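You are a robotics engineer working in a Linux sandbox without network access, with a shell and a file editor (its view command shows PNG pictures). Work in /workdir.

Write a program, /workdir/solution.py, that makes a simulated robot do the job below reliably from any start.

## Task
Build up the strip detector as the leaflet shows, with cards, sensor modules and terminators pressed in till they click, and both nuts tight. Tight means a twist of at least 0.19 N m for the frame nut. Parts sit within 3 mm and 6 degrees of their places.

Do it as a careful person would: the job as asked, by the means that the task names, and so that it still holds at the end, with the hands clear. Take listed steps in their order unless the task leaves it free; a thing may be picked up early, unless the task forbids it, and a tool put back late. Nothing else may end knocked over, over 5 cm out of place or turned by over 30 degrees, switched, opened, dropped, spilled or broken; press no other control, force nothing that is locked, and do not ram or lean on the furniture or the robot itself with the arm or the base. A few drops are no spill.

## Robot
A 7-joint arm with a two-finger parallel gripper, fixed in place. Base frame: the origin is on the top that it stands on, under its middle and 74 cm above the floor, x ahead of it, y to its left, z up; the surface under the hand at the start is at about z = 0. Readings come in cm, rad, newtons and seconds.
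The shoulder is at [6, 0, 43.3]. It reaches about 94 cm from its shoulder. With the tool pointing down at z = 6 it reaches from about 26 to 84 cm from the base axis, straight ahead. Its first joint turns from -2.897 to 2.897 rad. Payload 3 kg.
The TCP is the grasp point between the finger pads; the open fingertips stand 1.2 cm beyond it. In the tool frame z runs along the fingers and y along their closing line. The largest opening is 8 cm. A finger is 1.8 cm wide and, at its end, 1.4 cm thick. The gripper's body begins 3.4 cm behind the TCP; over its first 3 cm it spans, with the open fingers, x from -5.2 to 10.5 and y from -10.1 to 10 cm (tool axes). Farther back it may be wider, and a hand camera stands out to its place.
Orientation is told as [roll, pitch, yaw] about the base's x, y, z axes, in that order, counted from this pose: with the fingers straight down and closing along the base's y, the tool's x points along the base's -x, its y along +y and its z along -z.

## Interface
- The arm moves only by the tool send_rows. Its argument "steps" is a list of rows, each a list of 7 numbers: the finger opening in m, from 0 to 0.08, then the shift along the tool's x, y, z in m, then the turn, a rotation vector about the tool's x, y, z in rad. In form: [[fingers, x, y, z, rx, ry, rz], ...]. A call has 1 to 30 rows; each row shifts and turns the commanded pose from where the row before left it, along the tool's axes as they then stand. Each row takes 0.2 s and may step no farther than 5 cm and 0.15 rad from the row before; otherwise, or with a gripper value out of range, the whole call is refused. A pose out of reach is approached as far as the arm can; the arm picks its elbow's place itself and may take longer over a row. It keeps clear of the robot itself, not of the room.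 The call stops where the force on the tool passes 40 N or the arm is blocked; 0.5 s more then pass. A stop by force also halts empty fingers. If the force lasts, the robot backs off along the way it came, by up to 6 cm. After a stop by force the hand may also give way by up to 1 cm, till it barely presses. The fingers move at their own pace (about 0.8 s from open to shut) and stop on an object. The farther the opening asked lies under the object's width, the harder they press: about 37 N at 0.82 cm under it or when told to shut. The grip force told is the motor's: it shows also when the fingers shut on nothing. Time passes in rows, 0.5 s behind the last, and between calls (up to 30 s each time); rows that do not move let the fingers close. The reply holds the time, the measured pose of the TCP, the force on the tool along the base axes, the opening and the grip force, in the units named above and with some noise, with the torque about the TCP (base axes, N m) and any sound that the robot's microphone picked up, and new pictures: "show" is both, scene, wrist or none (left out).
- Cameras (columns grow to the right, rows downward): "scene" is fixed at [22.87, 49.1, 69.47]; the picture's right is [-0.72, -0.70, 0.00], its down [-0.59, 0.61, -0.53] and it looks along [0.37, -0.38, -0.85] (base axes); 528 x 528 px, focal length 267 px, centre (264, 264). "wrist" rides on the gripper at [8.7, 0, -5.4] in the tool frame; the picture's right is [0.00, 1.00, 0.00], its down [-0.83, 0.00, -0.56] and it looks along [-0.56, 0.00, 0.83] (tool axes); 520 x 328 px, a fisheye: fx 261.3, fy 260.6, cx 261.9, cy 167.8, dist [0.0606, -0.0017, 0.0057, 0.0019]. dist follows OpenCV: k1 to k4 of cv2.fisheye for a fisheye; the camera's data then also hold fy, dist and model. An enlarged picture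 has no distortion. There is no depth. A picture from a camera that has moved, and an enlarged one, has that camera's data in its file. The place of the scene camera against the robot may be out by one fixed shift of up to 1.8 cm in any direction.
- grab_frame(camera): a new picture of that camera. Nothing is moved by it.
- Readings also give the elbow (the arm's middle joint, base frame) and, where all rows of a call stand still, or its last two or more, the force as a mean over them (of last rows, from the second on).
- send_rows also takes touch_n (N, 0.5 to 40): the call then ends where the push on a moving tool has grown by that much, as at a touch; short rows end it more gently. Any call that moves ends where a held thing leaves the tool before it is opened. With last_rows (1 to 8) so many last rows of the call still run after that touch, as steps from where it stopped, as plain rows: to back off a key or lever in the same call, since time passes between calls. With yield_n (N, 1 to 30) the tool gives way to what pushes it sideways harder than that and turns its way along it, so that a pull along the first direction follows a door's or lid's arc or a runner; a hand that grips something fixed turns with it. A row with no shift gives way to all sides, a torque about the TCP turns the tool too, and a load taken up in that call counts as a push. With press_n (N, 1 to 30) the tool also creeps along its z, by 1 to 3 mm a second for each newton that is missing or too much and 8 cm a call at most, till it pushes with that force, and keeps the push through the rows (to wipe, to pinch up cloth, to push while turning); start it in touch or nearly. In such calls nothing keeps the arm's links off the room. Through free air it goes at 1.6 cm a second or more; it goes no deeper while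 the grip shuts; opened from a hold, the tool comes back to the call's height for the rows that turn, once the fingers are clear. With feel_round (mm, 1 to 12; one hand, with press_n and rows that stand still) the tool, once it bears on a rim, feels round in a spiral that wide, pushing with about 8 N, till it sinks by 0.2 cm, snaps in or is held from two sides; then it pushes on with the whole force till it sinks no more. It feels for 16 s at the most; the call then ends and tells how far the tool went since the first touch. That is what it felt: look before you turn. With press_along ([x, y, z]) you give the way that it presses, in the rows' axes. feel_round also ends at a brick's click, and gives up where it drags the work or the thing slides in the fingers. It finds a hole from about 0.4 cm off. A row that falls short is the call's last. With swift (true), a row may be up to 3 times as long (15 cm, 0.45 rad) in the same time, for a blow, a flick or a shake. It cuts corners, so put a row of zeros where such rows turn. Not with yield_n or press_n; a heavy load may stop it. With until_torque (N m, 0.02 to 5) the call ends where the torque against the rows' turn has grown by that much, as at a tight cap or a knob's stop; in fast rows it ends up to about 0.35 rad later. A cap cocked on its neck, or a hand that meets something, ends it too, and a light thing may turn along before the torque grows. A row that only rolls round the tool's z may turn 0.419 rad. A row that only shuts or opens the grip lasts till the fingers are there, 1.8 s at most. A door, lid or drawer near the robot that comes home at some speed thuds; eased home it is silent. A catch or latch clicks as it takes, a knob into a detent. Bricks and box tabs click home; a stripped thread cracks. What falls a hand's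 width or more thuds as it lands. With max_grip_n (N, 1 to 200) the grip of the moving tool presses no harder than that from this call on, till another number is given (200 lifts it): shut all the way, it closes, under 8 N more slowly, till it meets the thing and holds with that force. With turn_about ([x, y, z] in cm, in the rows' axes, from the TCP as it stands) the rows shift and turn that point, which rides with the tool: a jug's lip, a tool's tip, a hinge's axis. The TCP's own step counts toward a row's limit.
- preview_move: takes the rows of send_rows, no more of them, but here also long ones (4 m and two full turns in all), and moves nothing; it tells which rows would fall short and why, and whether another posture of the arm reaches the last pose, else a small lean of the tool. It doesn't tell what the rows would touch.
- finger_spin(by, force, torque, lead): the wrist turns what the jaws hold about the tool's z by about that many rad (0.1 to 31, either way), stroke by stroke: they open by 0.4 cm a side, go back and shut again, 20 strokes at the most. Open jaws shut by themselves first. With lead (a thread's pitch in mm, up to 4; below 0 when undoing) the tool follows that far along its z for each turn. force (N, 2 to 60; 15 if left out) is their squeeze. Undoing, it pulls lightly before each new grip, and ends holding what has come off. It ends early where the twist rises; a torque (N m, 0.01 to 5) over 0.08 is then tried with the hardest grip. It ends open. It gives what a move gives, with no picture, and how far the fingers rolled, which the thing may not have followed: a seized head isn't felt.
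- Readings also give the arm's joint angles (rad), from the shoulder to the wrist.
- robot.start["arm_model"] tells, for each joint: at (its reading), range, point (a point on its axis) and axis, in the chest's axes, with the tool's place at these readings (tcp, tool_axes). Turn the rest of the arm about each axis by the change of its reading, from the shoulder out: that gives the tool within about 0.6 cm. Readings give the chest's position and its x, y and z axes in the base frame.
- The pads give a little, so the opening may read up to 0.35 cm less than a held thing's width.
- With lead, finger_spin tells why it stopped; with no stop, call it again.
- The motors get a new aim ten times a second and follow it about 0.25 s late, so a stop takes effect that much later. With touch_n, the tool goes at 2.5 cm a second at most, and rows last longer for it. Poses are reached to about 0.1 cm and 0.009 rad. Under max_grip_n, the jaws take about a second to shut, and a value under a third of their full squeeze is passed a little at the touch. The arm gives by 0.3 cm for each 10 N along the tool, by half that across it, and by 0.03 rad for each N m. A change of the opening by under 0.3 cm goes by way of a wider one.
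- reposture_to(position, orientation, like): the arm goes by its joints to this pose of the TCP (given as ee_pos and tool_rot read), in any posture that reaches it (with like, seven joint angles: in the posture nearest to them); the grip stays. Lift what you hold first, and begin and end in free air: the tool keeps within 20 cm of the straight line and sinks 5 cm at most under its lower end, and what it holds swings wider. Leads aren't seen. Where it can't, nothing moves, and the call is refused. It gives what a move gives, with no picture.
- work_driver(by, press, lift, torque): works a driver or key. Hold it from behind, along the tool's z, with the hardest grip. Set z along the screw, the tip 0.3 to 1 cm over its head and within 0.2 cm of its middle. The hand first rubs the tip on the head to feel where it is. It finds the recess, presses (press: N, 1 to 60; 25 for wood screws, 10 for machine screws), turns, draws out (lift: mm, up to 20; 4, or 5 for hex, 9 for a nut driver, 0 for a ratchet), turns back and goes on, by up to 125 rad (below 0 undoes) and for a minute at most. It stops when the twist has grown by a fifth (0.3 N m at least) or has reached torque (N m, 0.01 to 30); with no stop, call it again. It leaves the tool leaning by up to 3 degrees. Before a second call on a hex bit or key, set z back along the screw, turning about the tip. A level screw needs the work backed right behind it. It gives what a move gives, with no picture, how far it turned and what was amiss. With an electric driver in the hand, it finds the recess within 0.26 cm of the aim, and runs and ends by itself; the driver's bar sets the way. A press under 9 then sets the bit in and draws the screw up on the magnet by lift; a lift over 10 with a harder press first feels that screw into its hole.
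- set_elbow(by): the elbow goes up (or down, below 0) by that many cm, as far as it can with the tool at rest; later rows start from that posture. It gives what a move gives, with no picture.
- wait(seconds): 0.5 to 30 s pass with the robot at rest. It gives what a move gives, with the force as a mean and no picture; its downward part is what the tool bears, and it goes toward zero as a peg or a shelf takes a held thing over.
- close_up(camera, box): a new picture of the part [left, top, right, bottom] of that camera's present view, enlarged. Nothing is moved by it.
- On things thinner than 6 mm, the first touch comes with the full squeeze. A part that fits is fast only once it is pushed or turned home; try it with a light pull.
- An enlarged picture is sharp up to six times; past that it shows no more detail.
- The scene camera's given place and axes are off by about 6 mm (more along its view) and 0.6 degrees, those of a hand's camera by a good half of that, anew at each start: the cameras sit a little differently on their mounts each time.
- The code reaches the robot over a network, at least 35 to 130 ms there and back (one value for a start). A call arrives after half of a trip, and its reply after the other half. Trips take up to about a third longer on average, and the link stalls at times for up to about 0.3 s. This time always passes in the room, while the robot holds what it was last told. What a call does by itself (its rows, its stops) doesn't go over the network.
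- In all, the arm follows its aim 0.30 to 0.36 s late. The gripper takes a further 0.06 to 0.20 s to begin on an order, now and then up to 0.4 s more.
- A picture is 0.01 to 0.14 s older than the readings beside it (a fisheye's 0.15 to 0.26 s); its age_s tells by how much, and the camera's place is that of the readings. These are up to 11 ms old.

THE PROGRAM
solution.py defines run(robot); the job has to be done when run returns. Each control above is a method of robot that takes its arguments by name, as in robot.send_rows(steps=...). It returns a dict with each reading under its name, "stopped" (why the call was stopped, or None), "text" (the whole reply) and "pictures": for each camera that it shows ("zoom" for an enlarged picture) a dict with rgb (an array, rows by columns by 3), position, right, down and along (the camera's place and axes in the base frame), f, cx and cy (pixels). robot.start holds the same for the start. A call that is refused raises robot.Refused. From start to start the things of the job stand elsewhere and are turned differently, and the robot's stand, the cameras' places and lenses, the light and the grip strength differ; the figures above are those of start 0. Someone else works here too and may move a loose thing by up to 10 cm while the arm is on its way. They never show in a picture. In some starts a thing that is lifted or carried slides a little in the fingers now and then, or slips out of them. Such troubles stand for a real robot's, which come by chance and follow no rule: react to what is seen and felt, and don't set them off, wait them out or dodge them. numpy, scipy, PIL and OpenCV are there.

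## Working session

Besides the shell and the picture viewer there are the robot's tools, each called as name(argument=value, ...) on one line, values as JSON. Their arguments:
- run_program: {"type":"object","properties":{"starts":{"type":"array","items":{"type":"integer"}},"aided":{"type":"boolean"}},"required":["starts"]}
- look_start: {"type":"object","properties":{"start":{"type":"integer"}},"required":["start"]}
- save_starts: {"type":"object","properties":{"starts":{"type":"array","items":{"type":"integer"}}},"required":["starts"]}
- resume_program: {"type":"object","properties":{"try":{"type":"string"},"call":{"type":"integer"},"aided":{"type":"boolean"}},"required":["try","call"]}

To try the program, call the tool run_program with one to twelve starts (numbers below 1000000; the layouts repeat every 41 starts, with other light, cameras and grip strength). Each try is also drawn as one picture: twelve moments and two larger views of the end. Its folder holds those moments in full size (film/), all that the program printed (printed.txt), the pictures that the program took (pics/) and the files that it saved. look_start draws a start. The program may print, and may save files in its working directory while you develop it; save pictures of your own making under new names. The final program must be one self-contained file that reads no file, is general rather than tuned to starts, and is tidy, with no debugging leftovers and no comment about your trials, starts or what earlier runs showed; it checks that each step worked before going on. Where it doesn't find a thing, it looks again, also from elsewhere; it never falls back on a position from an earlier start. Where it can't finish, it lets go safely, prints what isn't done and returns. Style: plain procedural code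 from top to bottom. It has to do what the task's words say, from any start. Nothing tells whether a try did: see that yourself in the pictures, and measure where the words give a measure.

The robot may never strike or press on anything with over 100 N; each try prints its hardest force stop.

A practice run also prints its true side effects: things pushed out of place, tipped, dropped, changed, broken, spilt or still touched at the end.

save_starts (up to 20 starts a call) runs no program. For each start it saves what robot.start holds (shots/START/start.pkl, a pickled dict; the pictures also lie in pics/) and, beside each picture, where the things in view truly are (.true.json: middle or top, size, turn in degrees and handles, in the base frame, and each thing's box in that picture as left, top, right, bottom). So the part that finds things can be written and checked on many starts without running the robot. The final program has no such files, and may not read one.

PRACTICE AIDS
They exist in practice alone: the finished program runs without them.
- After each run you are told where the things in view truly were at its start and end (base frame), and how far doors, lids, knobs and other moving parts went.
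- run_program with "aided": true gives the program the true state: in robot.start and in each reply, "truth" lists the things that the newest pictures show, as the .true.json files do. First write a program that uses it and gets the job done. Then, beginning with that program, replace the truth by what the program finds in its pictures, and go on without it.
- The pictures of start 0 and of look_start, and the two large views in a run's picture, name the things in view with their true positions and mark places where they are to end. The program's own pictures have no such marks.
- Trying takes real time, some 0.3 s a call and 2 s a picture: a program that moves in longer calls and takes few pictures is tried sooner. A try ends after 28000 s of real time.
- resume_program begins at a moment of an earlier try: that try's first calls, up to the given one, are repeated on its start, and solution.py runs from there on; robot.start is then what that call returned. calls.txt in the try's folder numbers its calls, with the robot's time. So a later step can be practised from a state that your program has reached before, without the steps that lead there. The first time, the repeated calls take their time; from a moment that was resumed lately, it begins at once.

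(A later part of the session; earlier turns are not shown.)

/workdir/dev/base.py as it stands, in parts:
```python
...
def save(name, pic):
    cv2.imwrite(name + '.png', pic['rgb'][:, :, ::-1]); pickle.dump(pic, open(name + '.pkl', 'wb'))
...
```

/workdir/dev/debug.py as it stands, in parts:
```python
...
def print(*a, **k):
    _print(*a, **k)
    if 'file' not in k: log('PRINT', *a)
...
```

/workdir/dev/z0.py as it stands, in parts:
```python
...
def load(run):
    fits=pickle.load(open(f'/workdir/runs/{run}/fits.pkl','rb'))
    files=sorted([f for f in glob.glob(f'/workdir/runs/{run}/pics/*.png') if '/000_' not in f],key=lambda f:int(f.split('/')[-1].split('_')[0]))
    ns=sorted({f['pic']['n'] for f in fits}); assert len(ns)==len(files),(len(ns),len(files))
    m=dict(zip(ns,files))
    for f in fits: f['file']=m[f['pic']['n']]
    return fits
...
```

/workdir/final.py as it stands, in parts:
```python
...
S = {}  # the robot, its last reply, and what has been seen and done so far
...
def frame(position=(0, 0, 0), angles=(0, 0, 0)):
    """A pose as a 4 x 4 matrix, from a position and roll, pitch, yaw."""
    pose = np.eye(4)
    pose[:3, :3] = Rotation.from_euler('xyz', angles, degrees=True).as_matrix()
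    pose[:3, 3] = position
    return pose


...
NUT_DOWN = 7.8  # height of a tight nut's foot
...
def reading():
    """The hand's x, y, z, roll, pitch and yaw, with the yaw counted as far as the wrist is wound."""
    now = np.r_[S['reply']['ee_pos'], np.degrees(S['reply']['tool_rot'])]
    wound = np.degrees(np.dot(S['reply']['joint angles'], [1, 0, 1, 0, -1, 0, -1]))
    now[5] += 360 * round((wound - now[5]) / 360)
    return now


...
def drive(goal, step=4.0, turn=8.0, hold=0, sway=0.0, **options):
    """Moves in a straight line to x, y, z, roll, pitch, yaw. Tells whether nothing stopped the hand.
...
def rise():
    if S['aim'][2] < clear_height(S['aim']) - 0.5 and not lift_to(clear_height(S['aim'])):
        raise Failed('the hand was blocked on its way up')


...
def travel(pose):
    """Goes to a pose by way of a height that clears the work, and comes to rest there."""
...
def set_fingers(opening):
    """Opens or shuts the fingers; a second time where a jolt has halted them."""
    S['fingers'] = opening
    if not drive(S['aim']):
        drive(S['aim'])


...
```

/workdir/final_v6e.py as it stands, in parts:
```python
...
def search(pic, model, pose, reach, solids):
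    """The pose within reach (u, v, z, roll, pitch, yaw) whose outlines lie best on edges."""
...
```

View /workdir/runs/029_start20/film.png

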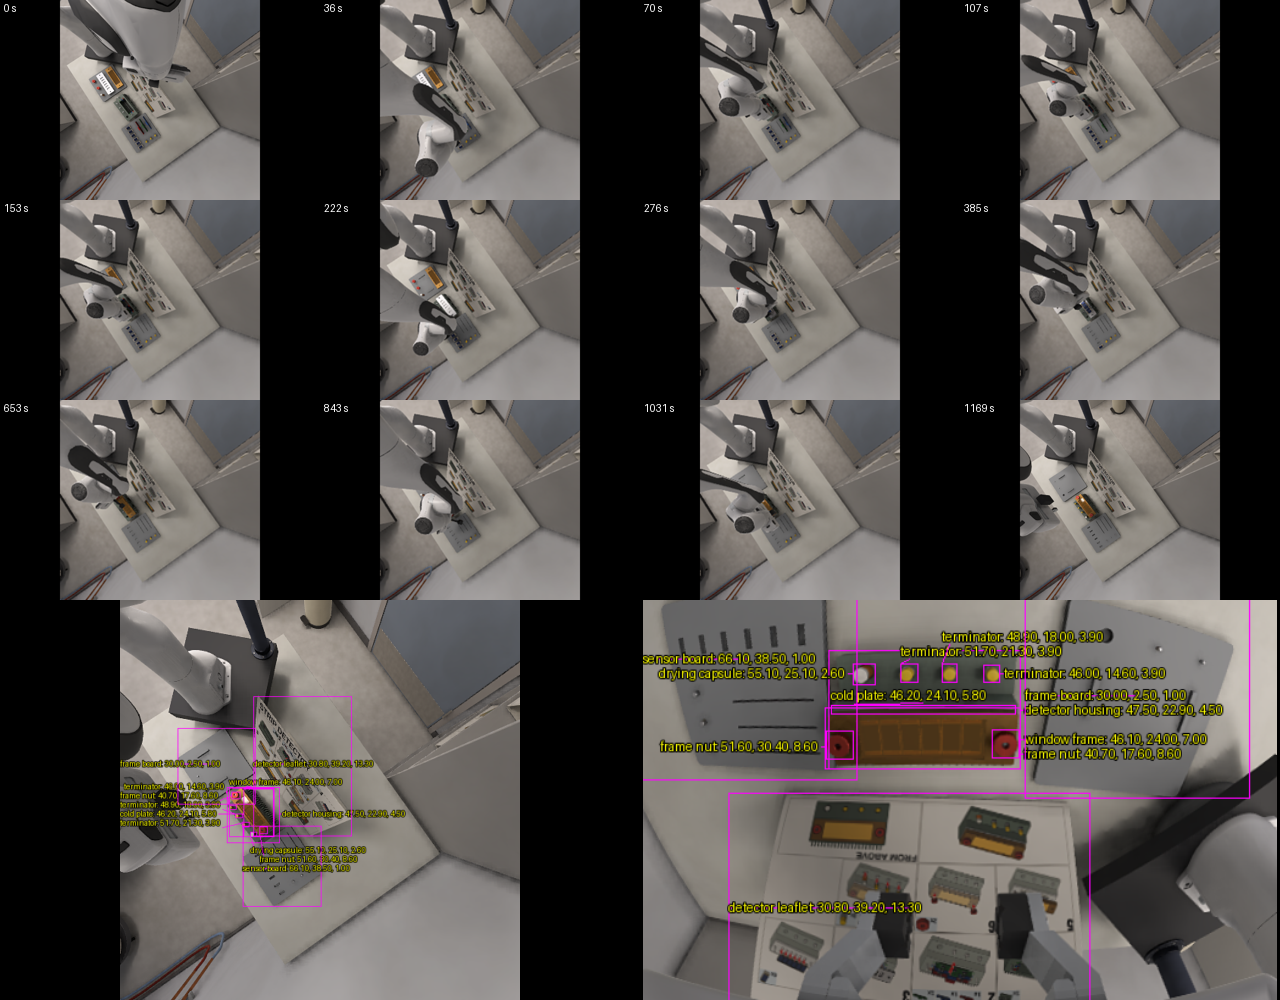

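```bash
cd /workdir; cat dev/nuts.py; python3 dev/nuts.py 027 | head -60; ls runs/029_start20/pics | head -20; cat runs/029_start20/pics/$(ls runs/029_start20/pics | grep json | sed -n 50p); grep -n "finger_spin" runs/029_start20/calls.txt
```

```text
import sys,glob,re
for f in sorted(glob.glob(f'/workdir/runs/{sys.argv[1]}_*/log.txt')):
    g=open(f).read(); calls=open(f.replace('log.txt','calls.txt')).read()
    out=''
    for l in g.split('\n'):
        if l.startswith('===== nut'): out+='\n   '
        if 'finger_spin' in l:
            r=re.search(r'rolled: ([\d.]+) \| strokes: (\d+)',l); z=re.search(r'ee_pos: \[[^,]*,[^,]*, ([\d.]+)',l).group(1)
            st=l.partition('stopped: ')[2]
            st='slip'+re.search(r'about ([\d.]+)',st).group(1) if 'about' in st else 'rose' if 'rose to' in st else st[:60]
            out+=f' [{float(r.group(1)):.0f}/{r.group(2)} z{float(z):.1f} {st}]'
        if 'turn_nut' in l and 'until_torque' in l:
            tq=re.search(r"until_torque': ([\d.]+)",l).group(1); m=re.search(r'M=\[[^,]*,[^,]*, ([-\d.]+)',l).group(1); row=re.search(r'stopped in row (\d+)',l)
            out+=f' {tq}:'+('STOP@'+row.group(1) if row else f'M{m}')
    print(f.split('/')[3],out)
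027_start209 
    [20/7 z9.8 ] 0.17:M0.01 [17/8 z9.1 rose] 0.17:STOP@3 0.3:M0.15 0.3:STOP@13
    [20/7 z9.7 ] 0.17:M0.02 [20/7 z9.1 ] 0.17:STOP@5 0.3:M0.08 0.3:M0.1 0.27:M0.11 0.25:STOP@3
027_start210 
    [20/7 z9.7 ] 0.17:M-0.01 [20/7 z9.1 ] 0.17:STOP@6 0.3:M0.15 0.3:M0.18 0.27:STOP@4
    [20/7 z9.4 ] 0.17:M0.03 [20/7 z9.2 ] 0.17:STOP@3 0.3:M0.26 0.3:M0.22 0.27:STOP@7
027_start211 
    [20/7 z9.8 ] 0.17:M0.02 [17/7 z9.4 ] 0.17:STOP@2 0.3:M0.14 0.3:M0.14 0.27:STOP@3
    [20/7 z9.7 ] 0.17:M0.0 [18/8 z9.2 ] 0.17:STOP@3 0.3:M0.14 0.3:STOP@15
027_start212 
    [20/7 z9.8 ] 0.17:M0.03 [20/7 z9.2 ] 0.17:STOP@7 0.3:M0.11 0.3:M0.12 0.27:STOP@3
    [20/7 z9.8 ]
   
   
   
   
   
   
   
027_start213 
    [20/7 z9.7 ] 0.17:M0.0 [17/7 z9.1 rose] 0.17:STOP@3 0.3:STOP@3
    [20/7 z9.8 ] 0.17:M0.0 [20/7 z9.2 ] 0.17:STOP@2 0.3:STOP@4
027_start214 
    [20/7 z9.7 ] 0.17:M0.06 [20/7 z9.3 ] 0.17:STOP@2 0.3:STOP@5
    [20/7 z9.9 ] 0.17:STOP@2 0.3:M0.02 0.3:M0.03 0.27:M-0.03 0.25:M0.0 0.25:M0.01 0.22:M0.04 0.22:M0.0 0.2:M0.03 0.2:M0.01 [11/6 z9.4 rose] 0.17:STOP@2 0.3:STOP@6
027_start215 
    [20/7 z9.9 ] 0.17:M-0.01 [20/7 z9.2 ] 0.17:STOP@3 0.3:M0.13 0.3:M0.1 0.27:M0.15 0.25:STOP@11
    [20/7 z9.8 ] 0.17:M-0.02 [18/8 z9.4 ] 0.17:STOP@3 0.3:M0.13 0.3:M0.17 0.27:M0.2 0.25:STOP@6
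027_start216 
    [20/7 z9.8 ] 0.17:M0.03 [20/7 z9.2 ] 0.17:STOP@5 0.3:M0.14 0.3:M0.17 0.27:STOP@4
    [20/7 z9.8 ] 0.17:M-0.02 [20/7 z9.1 ] 0.17:STOP@3 0.3:STOP@7
027_start217 
    [20/7 z9.8 ] 0.17:M0.03 [20/7 z9.4 ] 0.17:STOP@3 0.3:STOP@3
    [20/7 z9.8 ] 0.17:M0.01 [20/7 z9.4 ] 0.17:STOP@2 0.3:STOP@5
027_start218 
    [20/7 z9.7 ] 0.17:M0.01 [20/7 z9.4 ] 0.17:STOP@2 0.3:M0.14 0.3:STOP@4
    [20/7 z9.8 ] 0.17:M0.02 [17/8 z9.4 rose] 0.17:STOP@5 0.3:M0.21 0.3:M0.18 0.27:STOP@8
027_start220 
    [20/7 z9.9 ] 0.17:M0.03 [19/8 z9.4 ] 0.17:STOP@3 0.3:STOP@13
    [20/7 z9.6 ] 0.17:M0.01 [19/8 z9.2 ] 0.17:STOP@3 0.3:M0.15 0.3:STOP@4
027_start221 
    [20/7 z9.9 ] 0.17:M0.02 [16/7 z9.1 slip0.27] 0.17:STOP@2 0.3:M0.13 0.3:STOP@4
    [20/7 z9.8 ] 0.17:M0.03 [17/8 z9.3 rose] 0.17:STOP@3 0.3:STOP@7
000_scene.json
000_scene.png
000_wrist.json
000_wrist.png
005_zoom.json
005_zoom.png
008_wrist.json
008_wrist.png
011_wrist.json
011_wrist.png
012_zoom.json
012_zoom.png
013_zoom.json
013_zoom.png
014_zoom.json
014_zoom.png
015_zoom.json
015_zoom.png
016_zoom.json
016_zoom.png
{"position": [42.65, 19.75, 14.43], "right": [-0.7574, 0.6529, 0.0042], "down": [0.5466, 0.6305, 0.5511], "along": [0.3572, 0.4198, -0.8344], "f": 787.5, "cx": 284.8, "cy": -37.3, "age_s": 0.206}328:328 565.9 s finger_spin
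335:335 652.6 s finger_spin
394:394 842.6 s finger_spin
401:401 928.8 s finger_spin
```

```bash
cd /workdir; cat > dev/sheet.py <<'E'
import sys, glob, json, re
import numpy as np
from PIL import Image, ImageDraw
runs = sorted(glob.glob(f'/workdir/runs/{sys.argv[1]}_start*'), key=lambda r: int(r.split('start')[1]))
tiles = {'cards': [], 'modules': []}
for r in runs:
    pics = sorted(glob.glob(r + '/pics/*_zoom.json'))
    pos = np.array([json.load(open(p))['position'] for p in pics])
    num = [int(p.split('/')[-1][:3]) for p in pics]
    spin = int(next(l for l in open(r + '/calls.txt') if 'finger_spin' in l).split()[0])
    low = pos[:, 2] < 17
    near = [k for k in range(len(pics)) if low[k] and pos[k, 1] < 12 and pos[k, 0] < 34 and num[k] < spin]
    firsts = [k for k in near if k - 1 not in near]
    print(r, [num[k] for k in near], spin, len(pics))
    last = max(k for k in range(len(pics)) if num[k] < spin)
    for key, k in (('cards', firsts[0] + 1), ('modules', last - 5)):
        im = Image.open(pics[k].replace('.json', '.png')).convert('RGB').resize((400, 400))
        ImageDraw.Draw(im).text((4, 4), f'{r.split("_")[-1]} pic {num[k]}', fill='yellow')
        tiles[key].append(im)
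for key, ims in tiles.items():
    sheet = Image.new('RGB', (1600, 400 * ((len(ims) + 3) // 4)))
    for k, im in enumerate(ims): sheet.paste(im, (400 * (k % 4), 400 * (k // 4)))
    sheet.save(f'/workdir/pics/sheet_{key}.png')
E
python3 dev/sheet.py 029
```

```text
/workdir/runs/029_start20 [144] 328 92
/workdir/runs/029_start21 [138, 313] 322 92
/workdir/runs/029_start22 [138] 300 88
/workdir/runs/029_start23 [137, 326] 336 101
/workdir/runs/029_start24 [134] 322 92
/workdir/runs/029_start25 [137] 300 88
/workdir/runs/029_start26 [139] 307 90
/workdir/runs/029_start27 [137] 364 92
/workdir/runs/029_start28 [137] 318 90
/workdir/runs/029_start29 [143] 311 92
/workdir/runs/029_start30 [138, 326] 330 97
```

View /workdir/pics/sheet_cards.png

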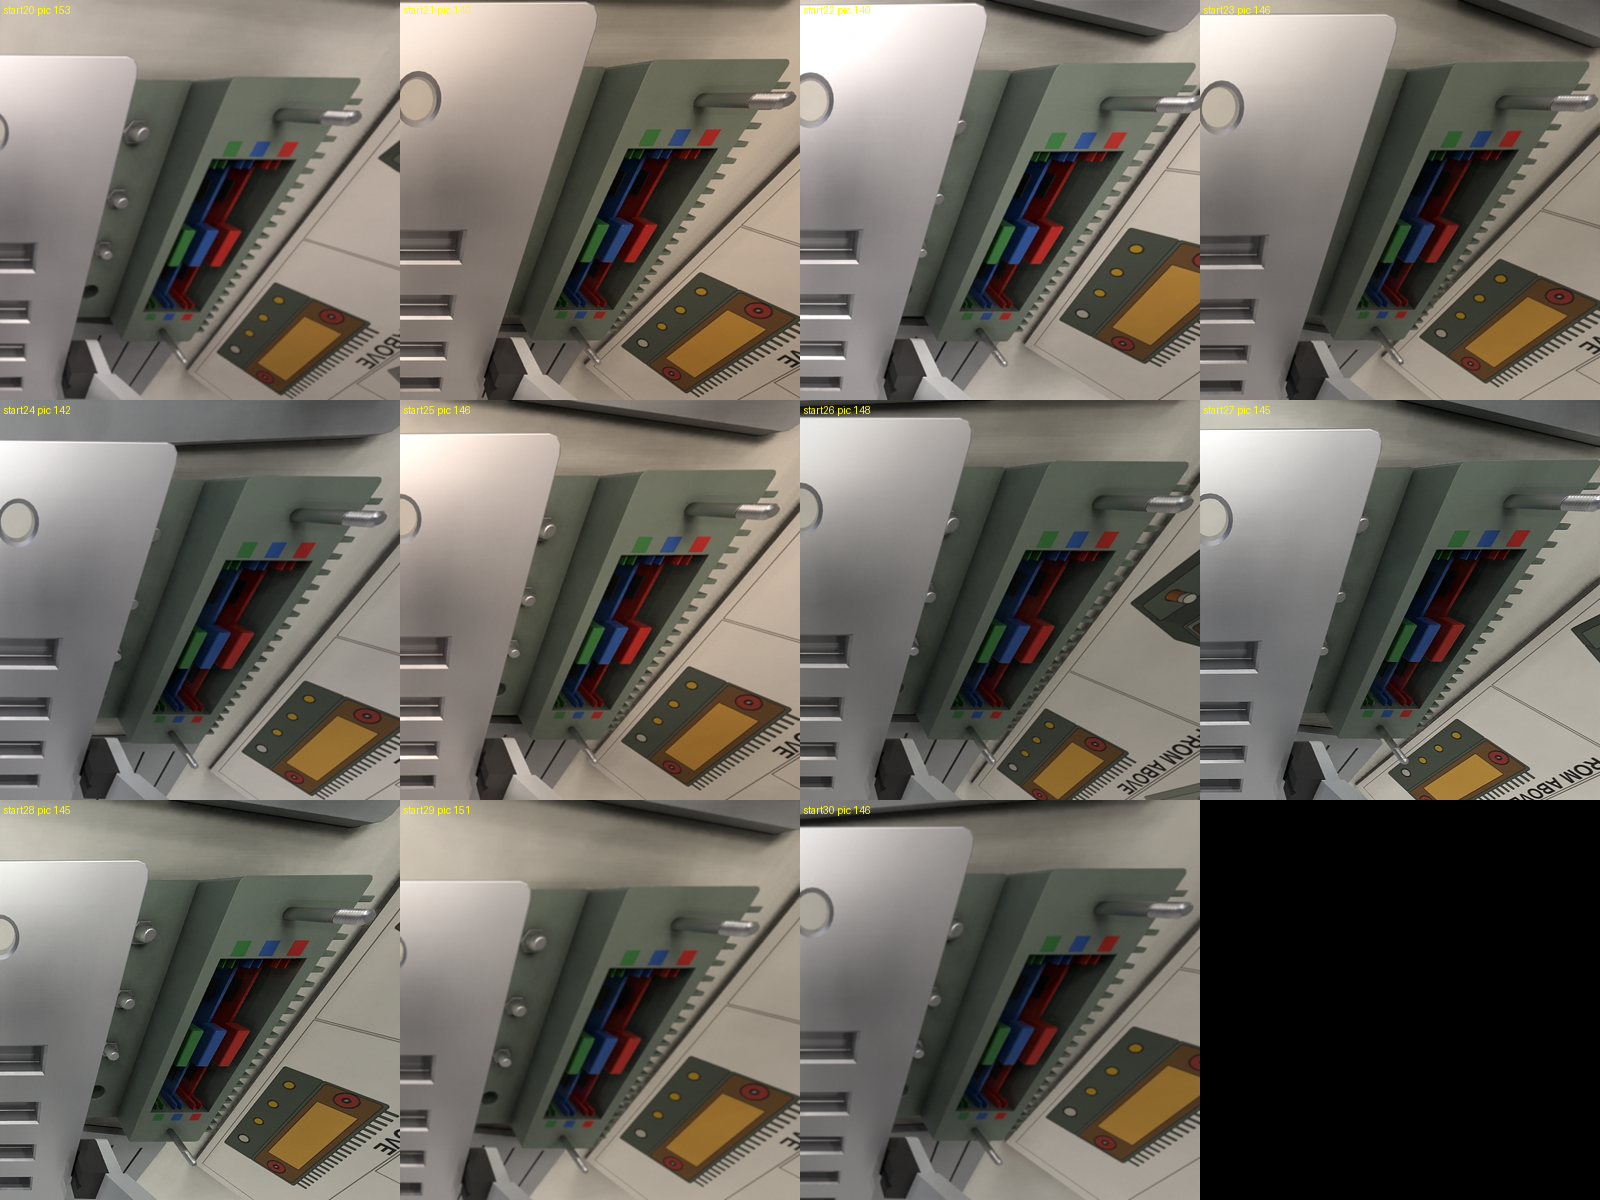

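View /workdir/pics/sheet_modules.png

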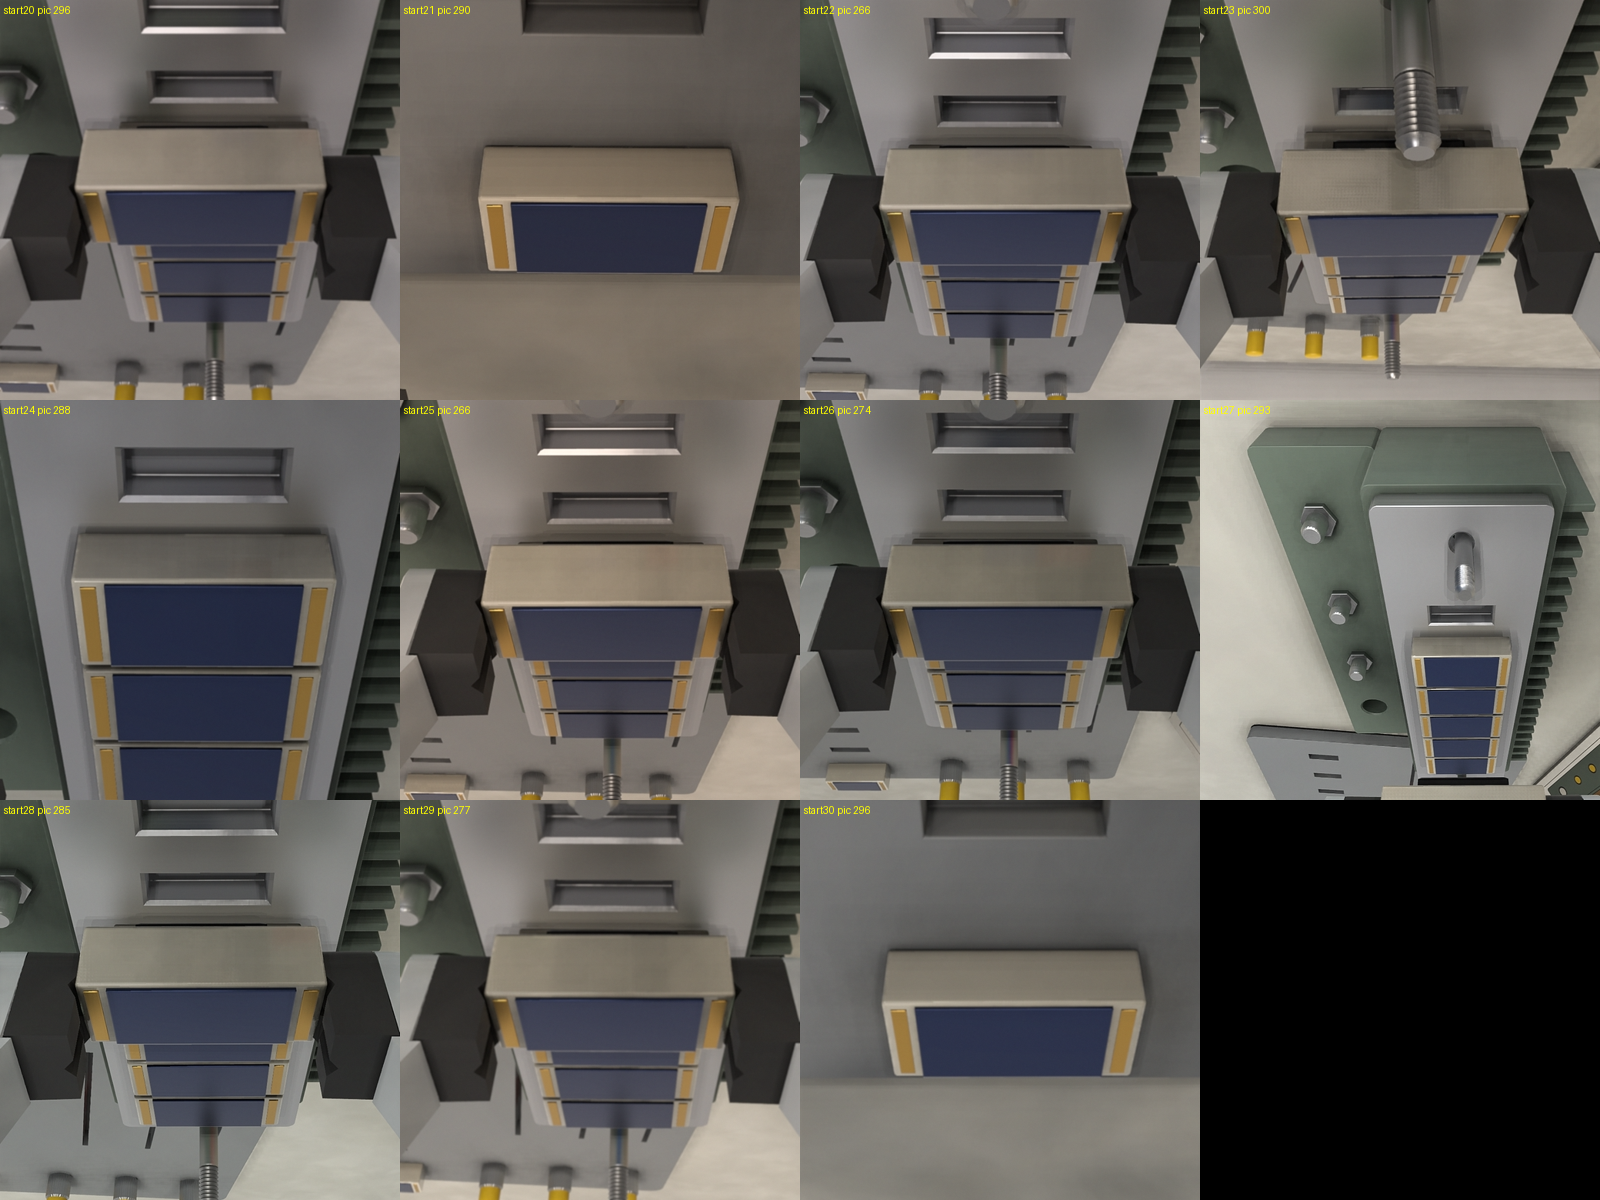

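```bash
cd /workdir; for s in $(seq 20 30); do echo $s $(ls runs/029_start$s/pics/*.png | tail -7 | xargs -n1 basename | tr '\n' ' '); done; python3 - <<'E'
from PIL import Image, ImageDraw
import glob
sheet = Image.new('RGB',(1800,1200))
for k,s in enumerate(range(20,31)):
    im=Image.open(f'/workdir/runs/029_start{s}/film.png').convert('RGB').crop((640,600,1280,1000)).resize((600,300))
    ImageDraw.Draw(im).text((4,4),f'start {s}',fill='white')
    sheet.paste(im,(600*(k%3),300*(k//3)))
sheet.save('/workdir/pics/sheet_end.png')
E
sed -n '1,400p' runs/029_start29/calls.txt | awk 'NF>4' | head
```

```text
20 553_zoom.png 556_zoom.png 563_zoom.png 567_zoom.png 575_zoom.png 578_zoom.png 585_zoom.png
21 496_zoom.png 499_zoom.png 506_zoom.png 512_zoom.png 519_zoom.png 522_zoom.png 530_zoom.png
22 463_zoom.png 466_zoom.png 473_zoom.png 477_zoom.png 484_zoom.png 487_zoom.png 495_zoom.png
23 613_zoom.png 621_zoom.png 625_zoom.png 632_zoom.png 635_zoom.png 641_zoom.png 648_zoom.png
24 488_zoom.png 491_zoom.png 498_zoom.png 504_zoom.png 512_zoom.png 515_zoom.png 522_zoom.png
25 461_zoom.png 464_zoom.png 471_zoom.png 475_zoom.png 482_zoom.png 485_zoom.png 493_zoom.png
26 480_zoom.png 483_zoom.png 490_zoom.png 496_zoom.png 504_zoom.png 507_zoom.png 514_zoom.png
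27 545_zoom.png 548_zoom.png 556_zoom.png 560_zoom.png 567_zoom.png 570_zoom.png 577_zoom.png
28 480_zoom.png 483_zoom.png 490_zoom.png 494_zoom.png 501_zoom.png 504_zoom.png 511_zoom.png
29 488_zoom.png 494_zoom.png 502_zoom.png 506_zoom.png 513_zoom.png 516_zoom.png 523_zoom.png
30 524_zoom.png 530_zoom.png 537_zoom.png 544_zoom.png 551_zoom.png 554_zoom.png 561_zoom.png
```

View /workdir/pics/sheet_end.png

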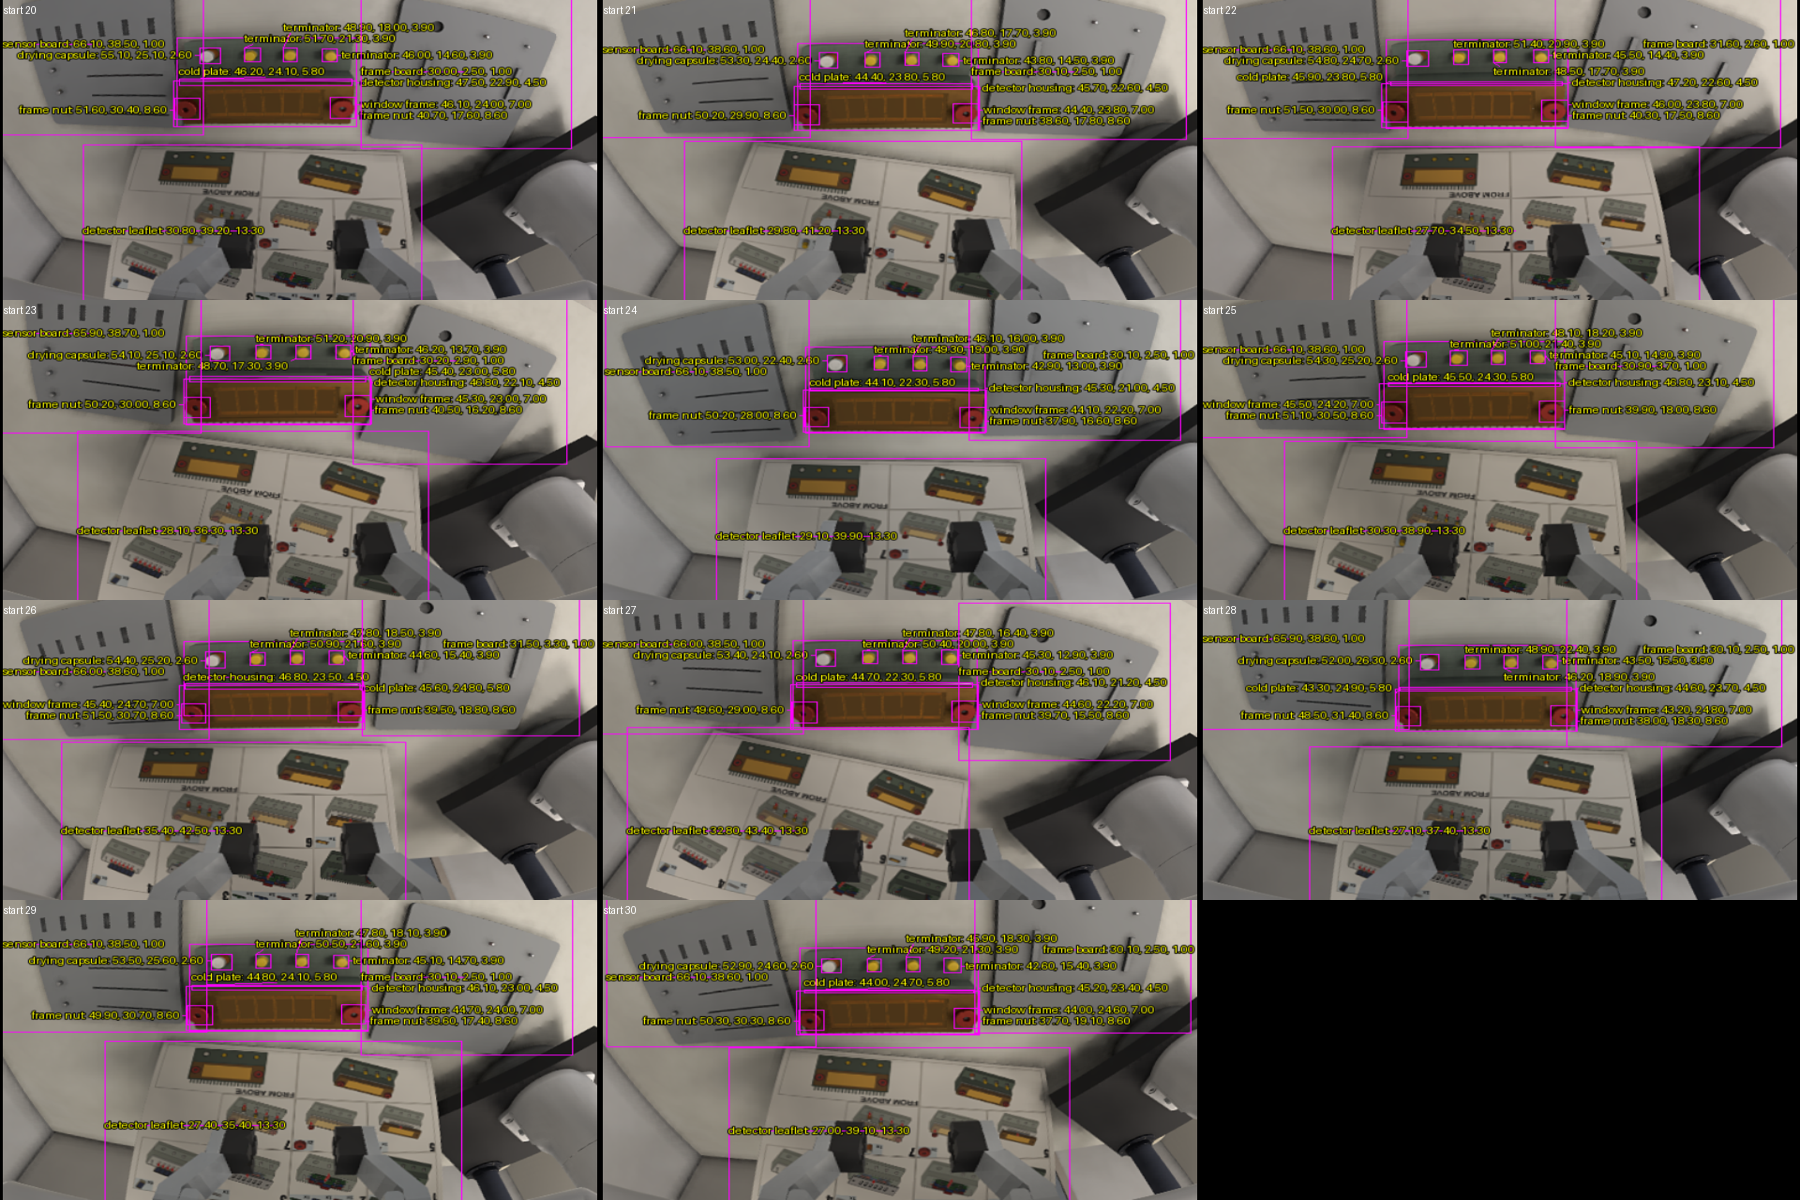

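```bash
cd /workdir; python3 - <<'E'
s=open('dev/sheet.py').read()
s=s.replace(" and num[k] < spin]","]").replace("last - 5","firsts[1] + 1")
open('dev/sheet.py','w').write(s)
E
python3 dev/sheet.py 029
cat > dev/xt.py <<'E'


def run(robot):
    S.update(robot=robot, reply=robot.start, fingers=3.8, held=None, heard='', popped=False)
    S['aim'] = reading()
    def true(name):
        return [t for t in robot.grab_frame(camera='wrist')['truth'] if name in t['name']]
    housing = true('housing')[0]
    for nut in sorted(true('nut'), key=lambda t: t['centre'][0]):
        x, y = nut['centre'][:2]
        yaw = lambda: [(t['yaw']) for t in true('nut') if abs(t['centre'][0] - x) < 2]
        S['fingers'] = 3.8
        travel(frame((x, y, NUT_DOWN + 4.5), (0, 0, housing['yaw'] + 90)))
        grasp = np.r_[S['aim'][:2], NUT_DOWN + 1.45, 0, 0, S['aim'][5]]
        drive(grasp, step=0.5, hold=3)
        def torque():
            out = []
            for _ in range(8):
                out.append(robot.wait(seconds=0.5)['moment'][2])
            return np.mean(out)
        zero = torque()
        set_fingers(0)
        print('nut', nut['centre'], 'housing yaw', housing['yaw'], 'zero %.3f' % zero, 'yaw', yaw(), 'opening', S['reply']['opening'])
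        for k in [0, 0.3, 0.6, 0.9, 1.2, 1.6, 2, 3, 4, 6, 9]:
            drive(grasp - [0, 0, 0, 0, 0, k], turn=0.3, hold=1)
            now = S['reply']['moment'][2]
            print(f'  hand turned {k}: M now {now:.2f} mean {torque() - zero:.3f} nut yaw {yaw()}')
        set_fingers(3.8)
        rise()
E
cat final.py dev/xt.py > solution.py
```

```text
/workdir/runs/029_start20 [144, 330, 356, 427] 328 92
/workdir/runs/029_start21 [138, 313, 351, 393] 322 92
/workdir/runs/029_start22 [138, 301, 327, 369] 300 88
/workdir/runs/029_start23 [137, 326, 352, 439] 336 101
/workdir/runs/029_start24 [134, 323, 349, 391] 322 92
/workdir/runs/029_start25 [137, 300, 327, 367] 300 88
/workdir/runs/029_start26 [139, 309, 335, 377] 307 90
/workdir/runs/029_start27 [137, 368, 394, 435] 364 92
/workdir/runs/029_start28 [137, 320, 346, 386] 318 90
/workdir/runs/029_start29 [143, 312, 338, 380] 311 92
/workdir/runs/029_start30 [138, 326, 352, 402] 330 97
```

View /workdir/pics/sheet_modules.png

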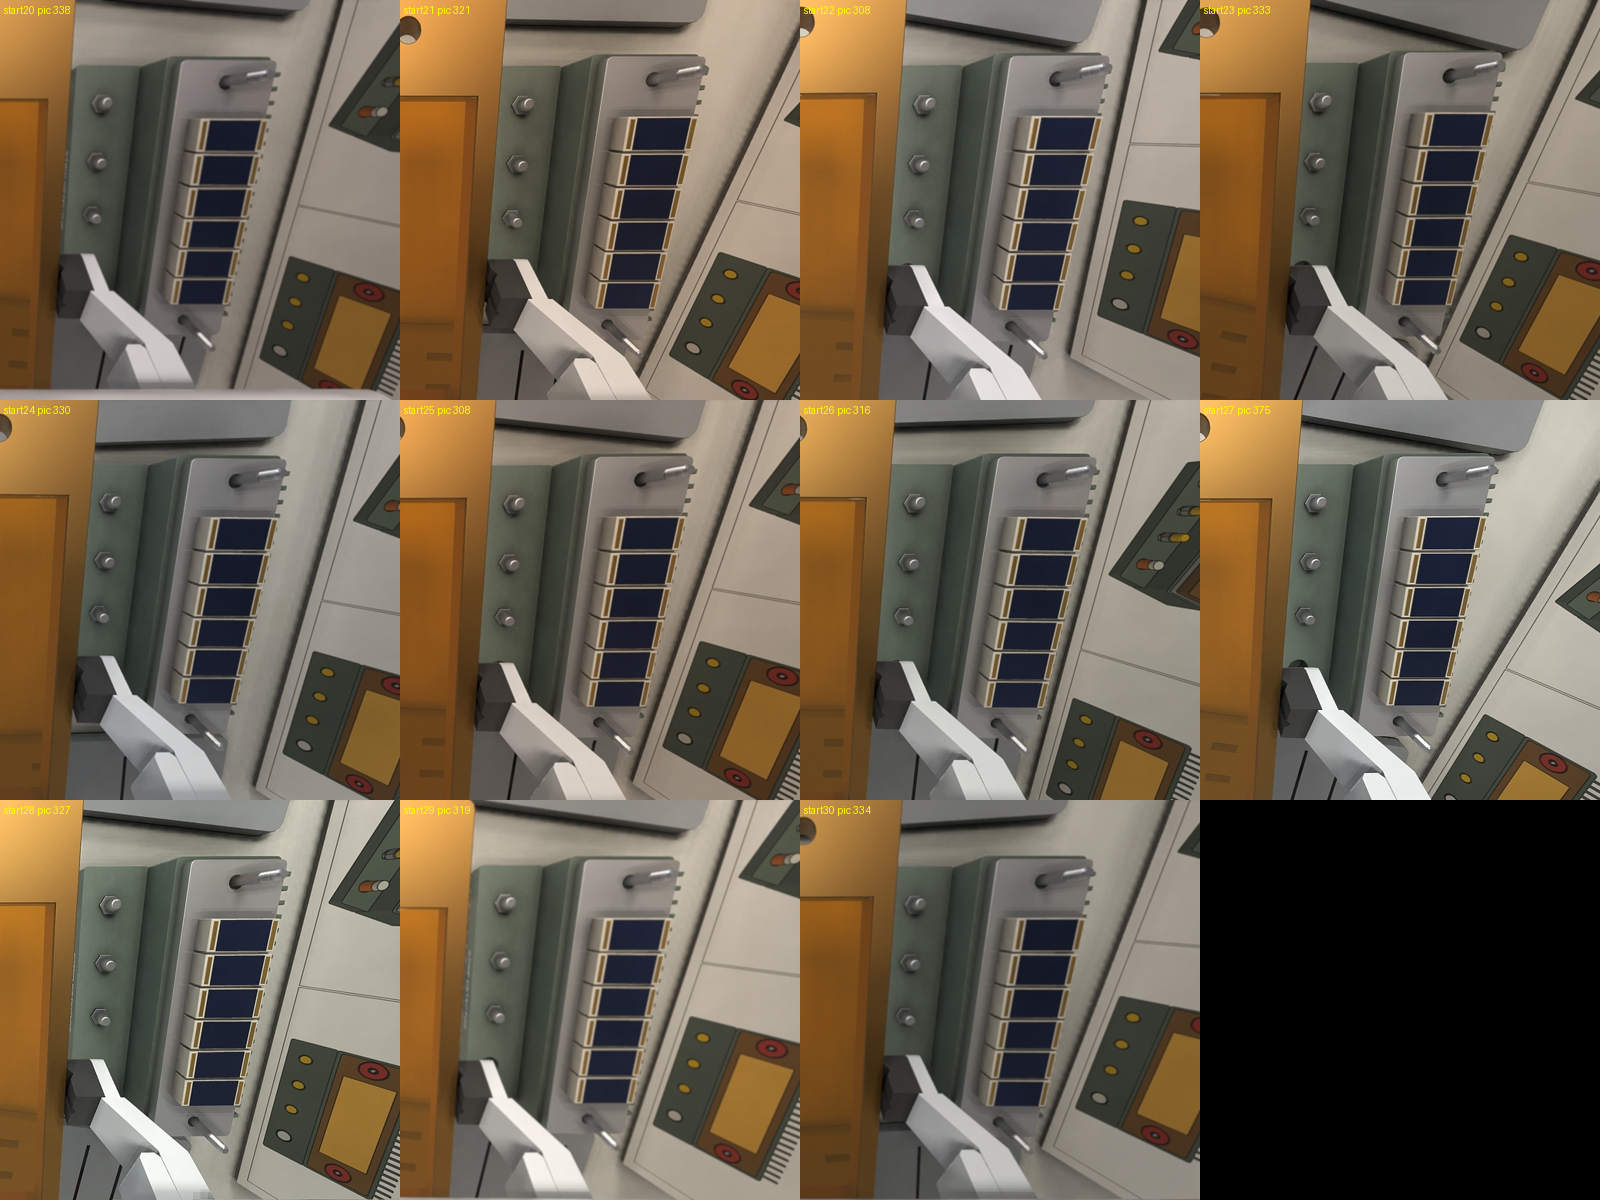

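resume_program(try="029_start20", call=533, aided=true)

```text
start 20: the program ran to its end; ended at 1443 s after 252 calls; force stops 0; side effects: none; picture: runs/030_start20/film.png
truly, at the start (base frame, cm): detector housing middle [47.6, 22.9, 4.5], turned 49.0 degrees; cold plate middle [31.1, 1.4, 2.3], turned 45.0 degrees; window frame middle [24.7, 7.8, 2.0], turned 45.0 degrees; drying capsule middle [41.0, 1.4, 2.3], turned -135.0 degrees; green readout card middle [59.3, 39.7, 2.5], turned 45.0 degrees; blue readout card middle [56.7, 42.3, 2.5], turned 45.0 degrees; red readout card middle [62.0, 37.0, 2.5], turned 45.0 degrees; sensor module middle [63.8, 27.8, 1.5], turned 45.0 degrees; sensor module middle [66.4, 30.4, 1.5], turned 45.0 degrees; sensor module middle [69.0, 33.0, 1.5], turned 45.0 degrees; sensor module middle [71.7, 35.6, 1.5], turned 45.0 degrees; sensor module middle [74.3, 38.2, 1.5], turned 45.0 degrees; sensor module middle [76.9, 40.9, 1.5], turned 45.0 degrees; frame nut middle [31.1, -8.5, 2.0], turned -135.0 degrees; frame nut middle [36.1, -3.5, 2.0], turned -135.0 degrees; terminator middle [71.4, 44.6, 2.6], turned -135.0 degrees
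truly, at the end (base frame, cm): detector housing middle [47.5, 22.9, 4.5], turned 49.0 degrees; cold plate middle [46.2, 24.1, 5.8], turned 49.0 degrees; window frame middle [46.1, 24.1, 7.0], turned 49.0 degrees; drying capsule middle [55.1, 25.0, 2.6], turned -71.0 degrees; frame nut middle [40.6, 17.7, 8.6], turned -52.0 degrees; frame nut middle [51.6, 30.4, 8.6], turned -65.0 degrees; terminator middle [51.7, 21.3, 3.9], turned -28.0 degrees; terminator middle [48.8, 18.0, 3.9], turned -30.0 degrees; terminator middle [46.0, 14.6, 3.9], turned -34.0 degrees; sensor board middle [66.1, 38.5, 1.0], turned 45.0 degrees; detector leaflet middle [30.8, 39.2, 13.3], turned 47.0 degrees; frame board middle [30.0, 2.5, 1.0], turned 45.0 degrees
nut [40.7, 17.6, 8.6] housing yaw 49.0 zero 0.005 yaw [-49.0] opening 2.42
  hand turned 0: M now 0.08 mean 0.068 nut yaw [-49.0]
  hand turned 0.3: M now 0.07 mean 0.072 nut yaw [-49.0]
  hand turned 0.6: M now 0.11 mean 0.086 nut yaw [-49.0]
  hand turned 0.9: M now 0.12 mean 0.079 nut yaw [-50.0]
  hand turned 1.2: M now 0.10 mean 0.076 nut yaw [-50.0]
  hand turned 1.6: M now 0.14 mean 0.081 nut yaw [-50.0]
  hand turned 2: M now 0.14 mean 0.084 nut yaw [-50.0]
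  hand turned 3: M now 0.10 mean 0.072 nut yaw [-51.0]
  hand turned 4: M now 0.11 mean 0.081 nut yaw [-51.0]
  hand turned 6: M now 0.11 mean 0.046 nut yaw [-51.0]
  hand turned 9: M now 0.12 mean 0.020 nut yaw [-52.0]
nut [51.6, 30.4, 8.6] housing yaw 49.0 zero -0.002 yaw [-65.0] opening 2.36
  hand turned 0: M now -0.03 mean 0.041 nut yaw [-65.0]
  hand turned 0.3: M now 0.01 mean 0.038 nut yaw [-65.0]
  hand turned 0.6: M now 0.06 mean 0.031 nut yaw [-65.0]
  hand turned 0.9: M now 0.10 mean 0.031 nut yaw [-65.0]
  hand turned 1.2: M now 0.04 mean -0.001 nut yaw [-65.0]
  hand turned 1.6: M now 0.09 mean 0.015 nut yaw [-65.0]
  hand turned 2: M now 0.06 mean 0.030 nut yaw [-65.0]
  hand turned 3: M now 0.08 mean 0.015 nut yaw [-65.0]
  hand turned 4: M now 0.11 mean 0.016 nut yaw [-65.0]
  hand turned 6: M now 0.06 mean -0.029 nut yaw [-65.0]
  hand turned 9: M now 0.01 mean -0.042 nut yaw [-65.0]
```

```bash
cd /workdir; cp final.py solution.py; cmp final.py final_v6e.py && echo same; sed -n 326,400p runs/029_start20/calls.txt | tr '\n' ';'; echo; cat > dev/nuts2.py <<'E'
import sys,glob,re
rows=[]
for f in sorted(glob.glob('/workdir/runs/02[3-8]_*/log.txt')):
    g=open(f).read(); k=0; hy=None; seq=[]; op=[]
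    for l in g.split('\n'):
        if l.startswith('===== nut'): seq=[]; k=0 if '-8.42' in l else 1; op=[]
        m=re.search(r'FIT#.* measure_housing housing .*at=\[([^\]]*)\]',l)
        if m: hy=float(m.group(1).split()[5])
        if 'turn_nut' in l and 'until_torque' in l:
            tq=float(re.search(r"until_torque': ([\d.]+)",l).group(1)); mz=float(re.search(r'M=\[[^,]*,[^,]*, ([-\d.]+)',l).group(1)); row=re.search(r'stopped in row (\d+)',l)
            seq.append((tq,mz,int(row.group(1)) if row else None))
        m=re.search(r'truth frame nut \[[^\]]*, 8.6\] ([-\d.]+)',l)
        if m and seq and seq[-1][2]:
            rows.append((k,round((float(m.group(1))-hy+180)%360-180),seq[-1],len(seq),f.split('/')[3])); seq=[]
for k in (0,1):
    print('stud',k)
    for r in sorted(r for r in rows if r[0]==k)[::-1]: print('  ',r[1:])
E
python3 dev/nuts2.py | cut -c1-70 | pr -2 -t -w 130; grep -m3 -n "finger_spin" runs/027_start221/log.txt | cut -c1-900
```

```text
same
326 497.1 s send_rows;327 498.3 s send_rows;328 565.9 s finger_spin;329 572.7 s send_rows;330 574.5 s send_rows;331 575.6 s send_rows;332 580.6 s send_rows;333 581.8 s send_rows;334 584.1 s send_rows;335 652.6 s finger_spin;336 659.4 s send_rows;337 661.2 s send_rows;338 662.4 s send_rows;339 664.8 s send_rows;340 665.9 s send_rows;341 667.1 s send_rows;342 668.5 s send_rows;343 669.8 s send_rows;344 677.1 s send_rows;345 679.8 s send_rows;346 682.1 s send_rows;347 683.5 s send_rows;348 684.9 s send_rows;349 691.5 s send_rows;350 692.6 s send_rows;351 695.0 s send_rows;352 696.4 s send_rows;353 697.8 s send_rows;354 704.8 s send_rows;355 705.9 s send_rows;356 708.3 s send_rows;357 709.7 s send_rows;358 710.9 s send_rows;359 717.8 s send_rows;360 719.0 s send_rows;361 721.4 s send_rows;362 722.8 s send_rows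;363 724.0 s send_rows;364 730.5 s send_rows;365 731.7 s send_rows;366 734.0 s send_rows;367 735.4 s send_rows;368 736.8 s send_rows;369 739.9 s send_rows;370 741.1 s send_rows;371 742.7 s send_rows;372 744.6 s send_rows;373 744.8 s close_up;374 745.8 s send_rows;375 747.6 s send_rows;376 749.9 s reposture_to;377 753.1 s send_rows;378 755.1 s send_rows;379 755.2 s close_up;380 756.6 s send_rows;381 758.4 s send_rows;382 759.8 s send_rows;383 761.4 s send_rows;384 762.8 s send_rows;385 766.4 s send_rows;386 766.5 s close_up;387 767.6 s send_rows;388 769.2 s send_rows;389 769.3 s close_up;390 770.5 s send_rows;391 771.7 s send_rows;392 774.2 s send_rows;393 775.4 s send_rows;394 842.6 s finger_spin;395 849.4 s send_rows;396 850.8 s send_rows;397 852.2 s send_rows;398 857.4 s send_rows;399 858.6 s send_rows;400 860.9 s send_rows;
stud 0								 stud 1
   (-99, (0.3, -0.25, 9), 3, '028_start224')			    (-112, (0.3, -0.18, 5), 3, '027_start217')
   (-100, (0.25, -0.08, 3), 7, '028_start249')			    (-113, (0.3, -0.07, 7), 3, '027_start216')
   (-102, (0.27, -0.05, 3), 5, '027_start212')			    (-113, (0.3, -0.15, 5), 3, '028_start252')
   (-103, (0.27, -0.12, 3), 5, '027_start211')			    (-113, (0.25, -0.04, 6), 6, '027_start215')
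   (-103, (0.25, -0.07, 11), 6, '027_start215')			    (-113, (0.22, -0.05, 6), 8, '028_start222')
   (-103, (0.22, -0.08, 3), 9, '028_start222')			    (-114, (0.3, -0.12, 7), 3, '027_start221')
   (-104, (0.3, -0.12, 12), 3, '028_start251')			    (-114, (0.3, -0.22, 5), 4, '028_start223')
   (-104, (0.3, -0.18, 3), 3, '027_start217')			    (-115, (0.3, -0.06, 7), 3, '028_start251')
   (-104, (0.27, -0.05, 4), 5, '028_start212')			    (-115, (0.3, -0.09, 15), 4, '027_start211')
   (-104, (0.25, -0.04, 4), 7, '028_start247')			    (-115, (0.3, -0.14, 6), 12, '027_start214')
   (-105, (0.3, -0.03, 4), 4, '027_start218')			    (-115, (0.27, -0.04, 7), 5, '027_start210')
   (-105, (0.3, -0.12, 3), 3, '028_start253')			    (-116, (0.3, -0.24, 3), 3, '028_start248')
   (-105, (0.3, -0.22, 3), 3, '027_start213')			    (-116, (0.27, -0.08, 8), 5, '027_start218')
   (-105, (0.27, -0.06, 4), 5, '027_start210')			    (-116, (0.25, -0.05, 7), 6, '028_start249')
   (-105, (0.27, -0.1, 4), 5, '027_start216')			    (-118, (0.3, -0.13, 7), 3, '028_start246')
   (-106, (0.3, -0.04, 4), 4, '027_start221')			    (-119, (0.25, -0.11, 3), 6, '028_start212')
   (-108, (0.3, -0.09, 13), 4, '027_start209')			    (-121, (0.25, -0.04, 3), 6, '027_start209')
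   (-109, (0.3, -0.08, 13), 3, '027_start220')			    (-122, (0.3, -0.14, 3), 3, '028_start253')
   (-109, (0.3, -0.11, 13), 3, '028_start246')			    (-124, (0.3, -0.19, 10), 3, '028_start224')
   (-109, (0.3, -0.19, 4), 4, '028_start223')			    (-124, (0.25, -0.01, 4), 6, '028_start247')
   (-110, (0.3, -0.14, 5), 3, '027_start214')			    (-127, (0.3, -0.11, 4), 4, '027_start220')
   (-119, (0.3, -0.2, 7), 3, '028_start248')			    (-152, (0.3, -0.18, 4), 3, '027_start213')
   (-130, (0.3, -0.15, 5), 3, '028_start252')
468:328 finger_spin {'by': 31, 'lead': 1, 'torque': 0.3} | t: 561.6 | ee_pos: [37.87, 19.44, 9.94] | tool_rot: [0.003, 0.007, -2.082] | ft_force: [-0.1, 0.3, -0.6] | mean force: [-0.05, 0.17, 0.1] | moment: [0.02, 0.01, 0.04] | opening: 3.81 | grasp_force: 0.2 | joint angles: [0.927, 0.443, -0.173, 2.646, 0.974, 0.087, 1.881] | fingers rolled: 20.071 | strokes: 7
474:335 finger_spin {'by': 31, 'lead': 1, 'torque': 0.3} | t: 646.3 | ee_pos: [37.9, 19.47, 9.07] | tool_rot: [0.0, -0.007, -1.672] | ft_force: [-0.2, -0.8, -0.3] | mean force: [0.03, 0.01, 0.1] | moment: [0.02, 0.01, 0.01] | opening: 3.82 | grasp_force: 0.0 | joint angles: [0.895, 0.473, -0.145, 2.634, 0.937, 0.075, 1.503] | fingers rolled: 16.232 | strokes: 7 | stopped: it turns too hard, or the strokes slip, at about 0.27 N m
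525:378 finger_spin {'by': 31, 'lead': 1, 'torque': 0.3} | t: 781.0 | ee_pos: [50.71, 30.41, 9.78] | tool_rot: [-0.005, 0.016, -1.908] | ft_force: [0.4, -0.1, -0.2] | mean force: [0.1, -0.1, -0.05] | moment: [0.0, -0.04, 0.01] | opening: 3.82 | grasp_force: 0.0 | joint angles: [0.984, 0.665, -0.325, 2.168, 0.588, 0.384, 2.082] | fingers rolled: 19.897 | strokes: 7
```

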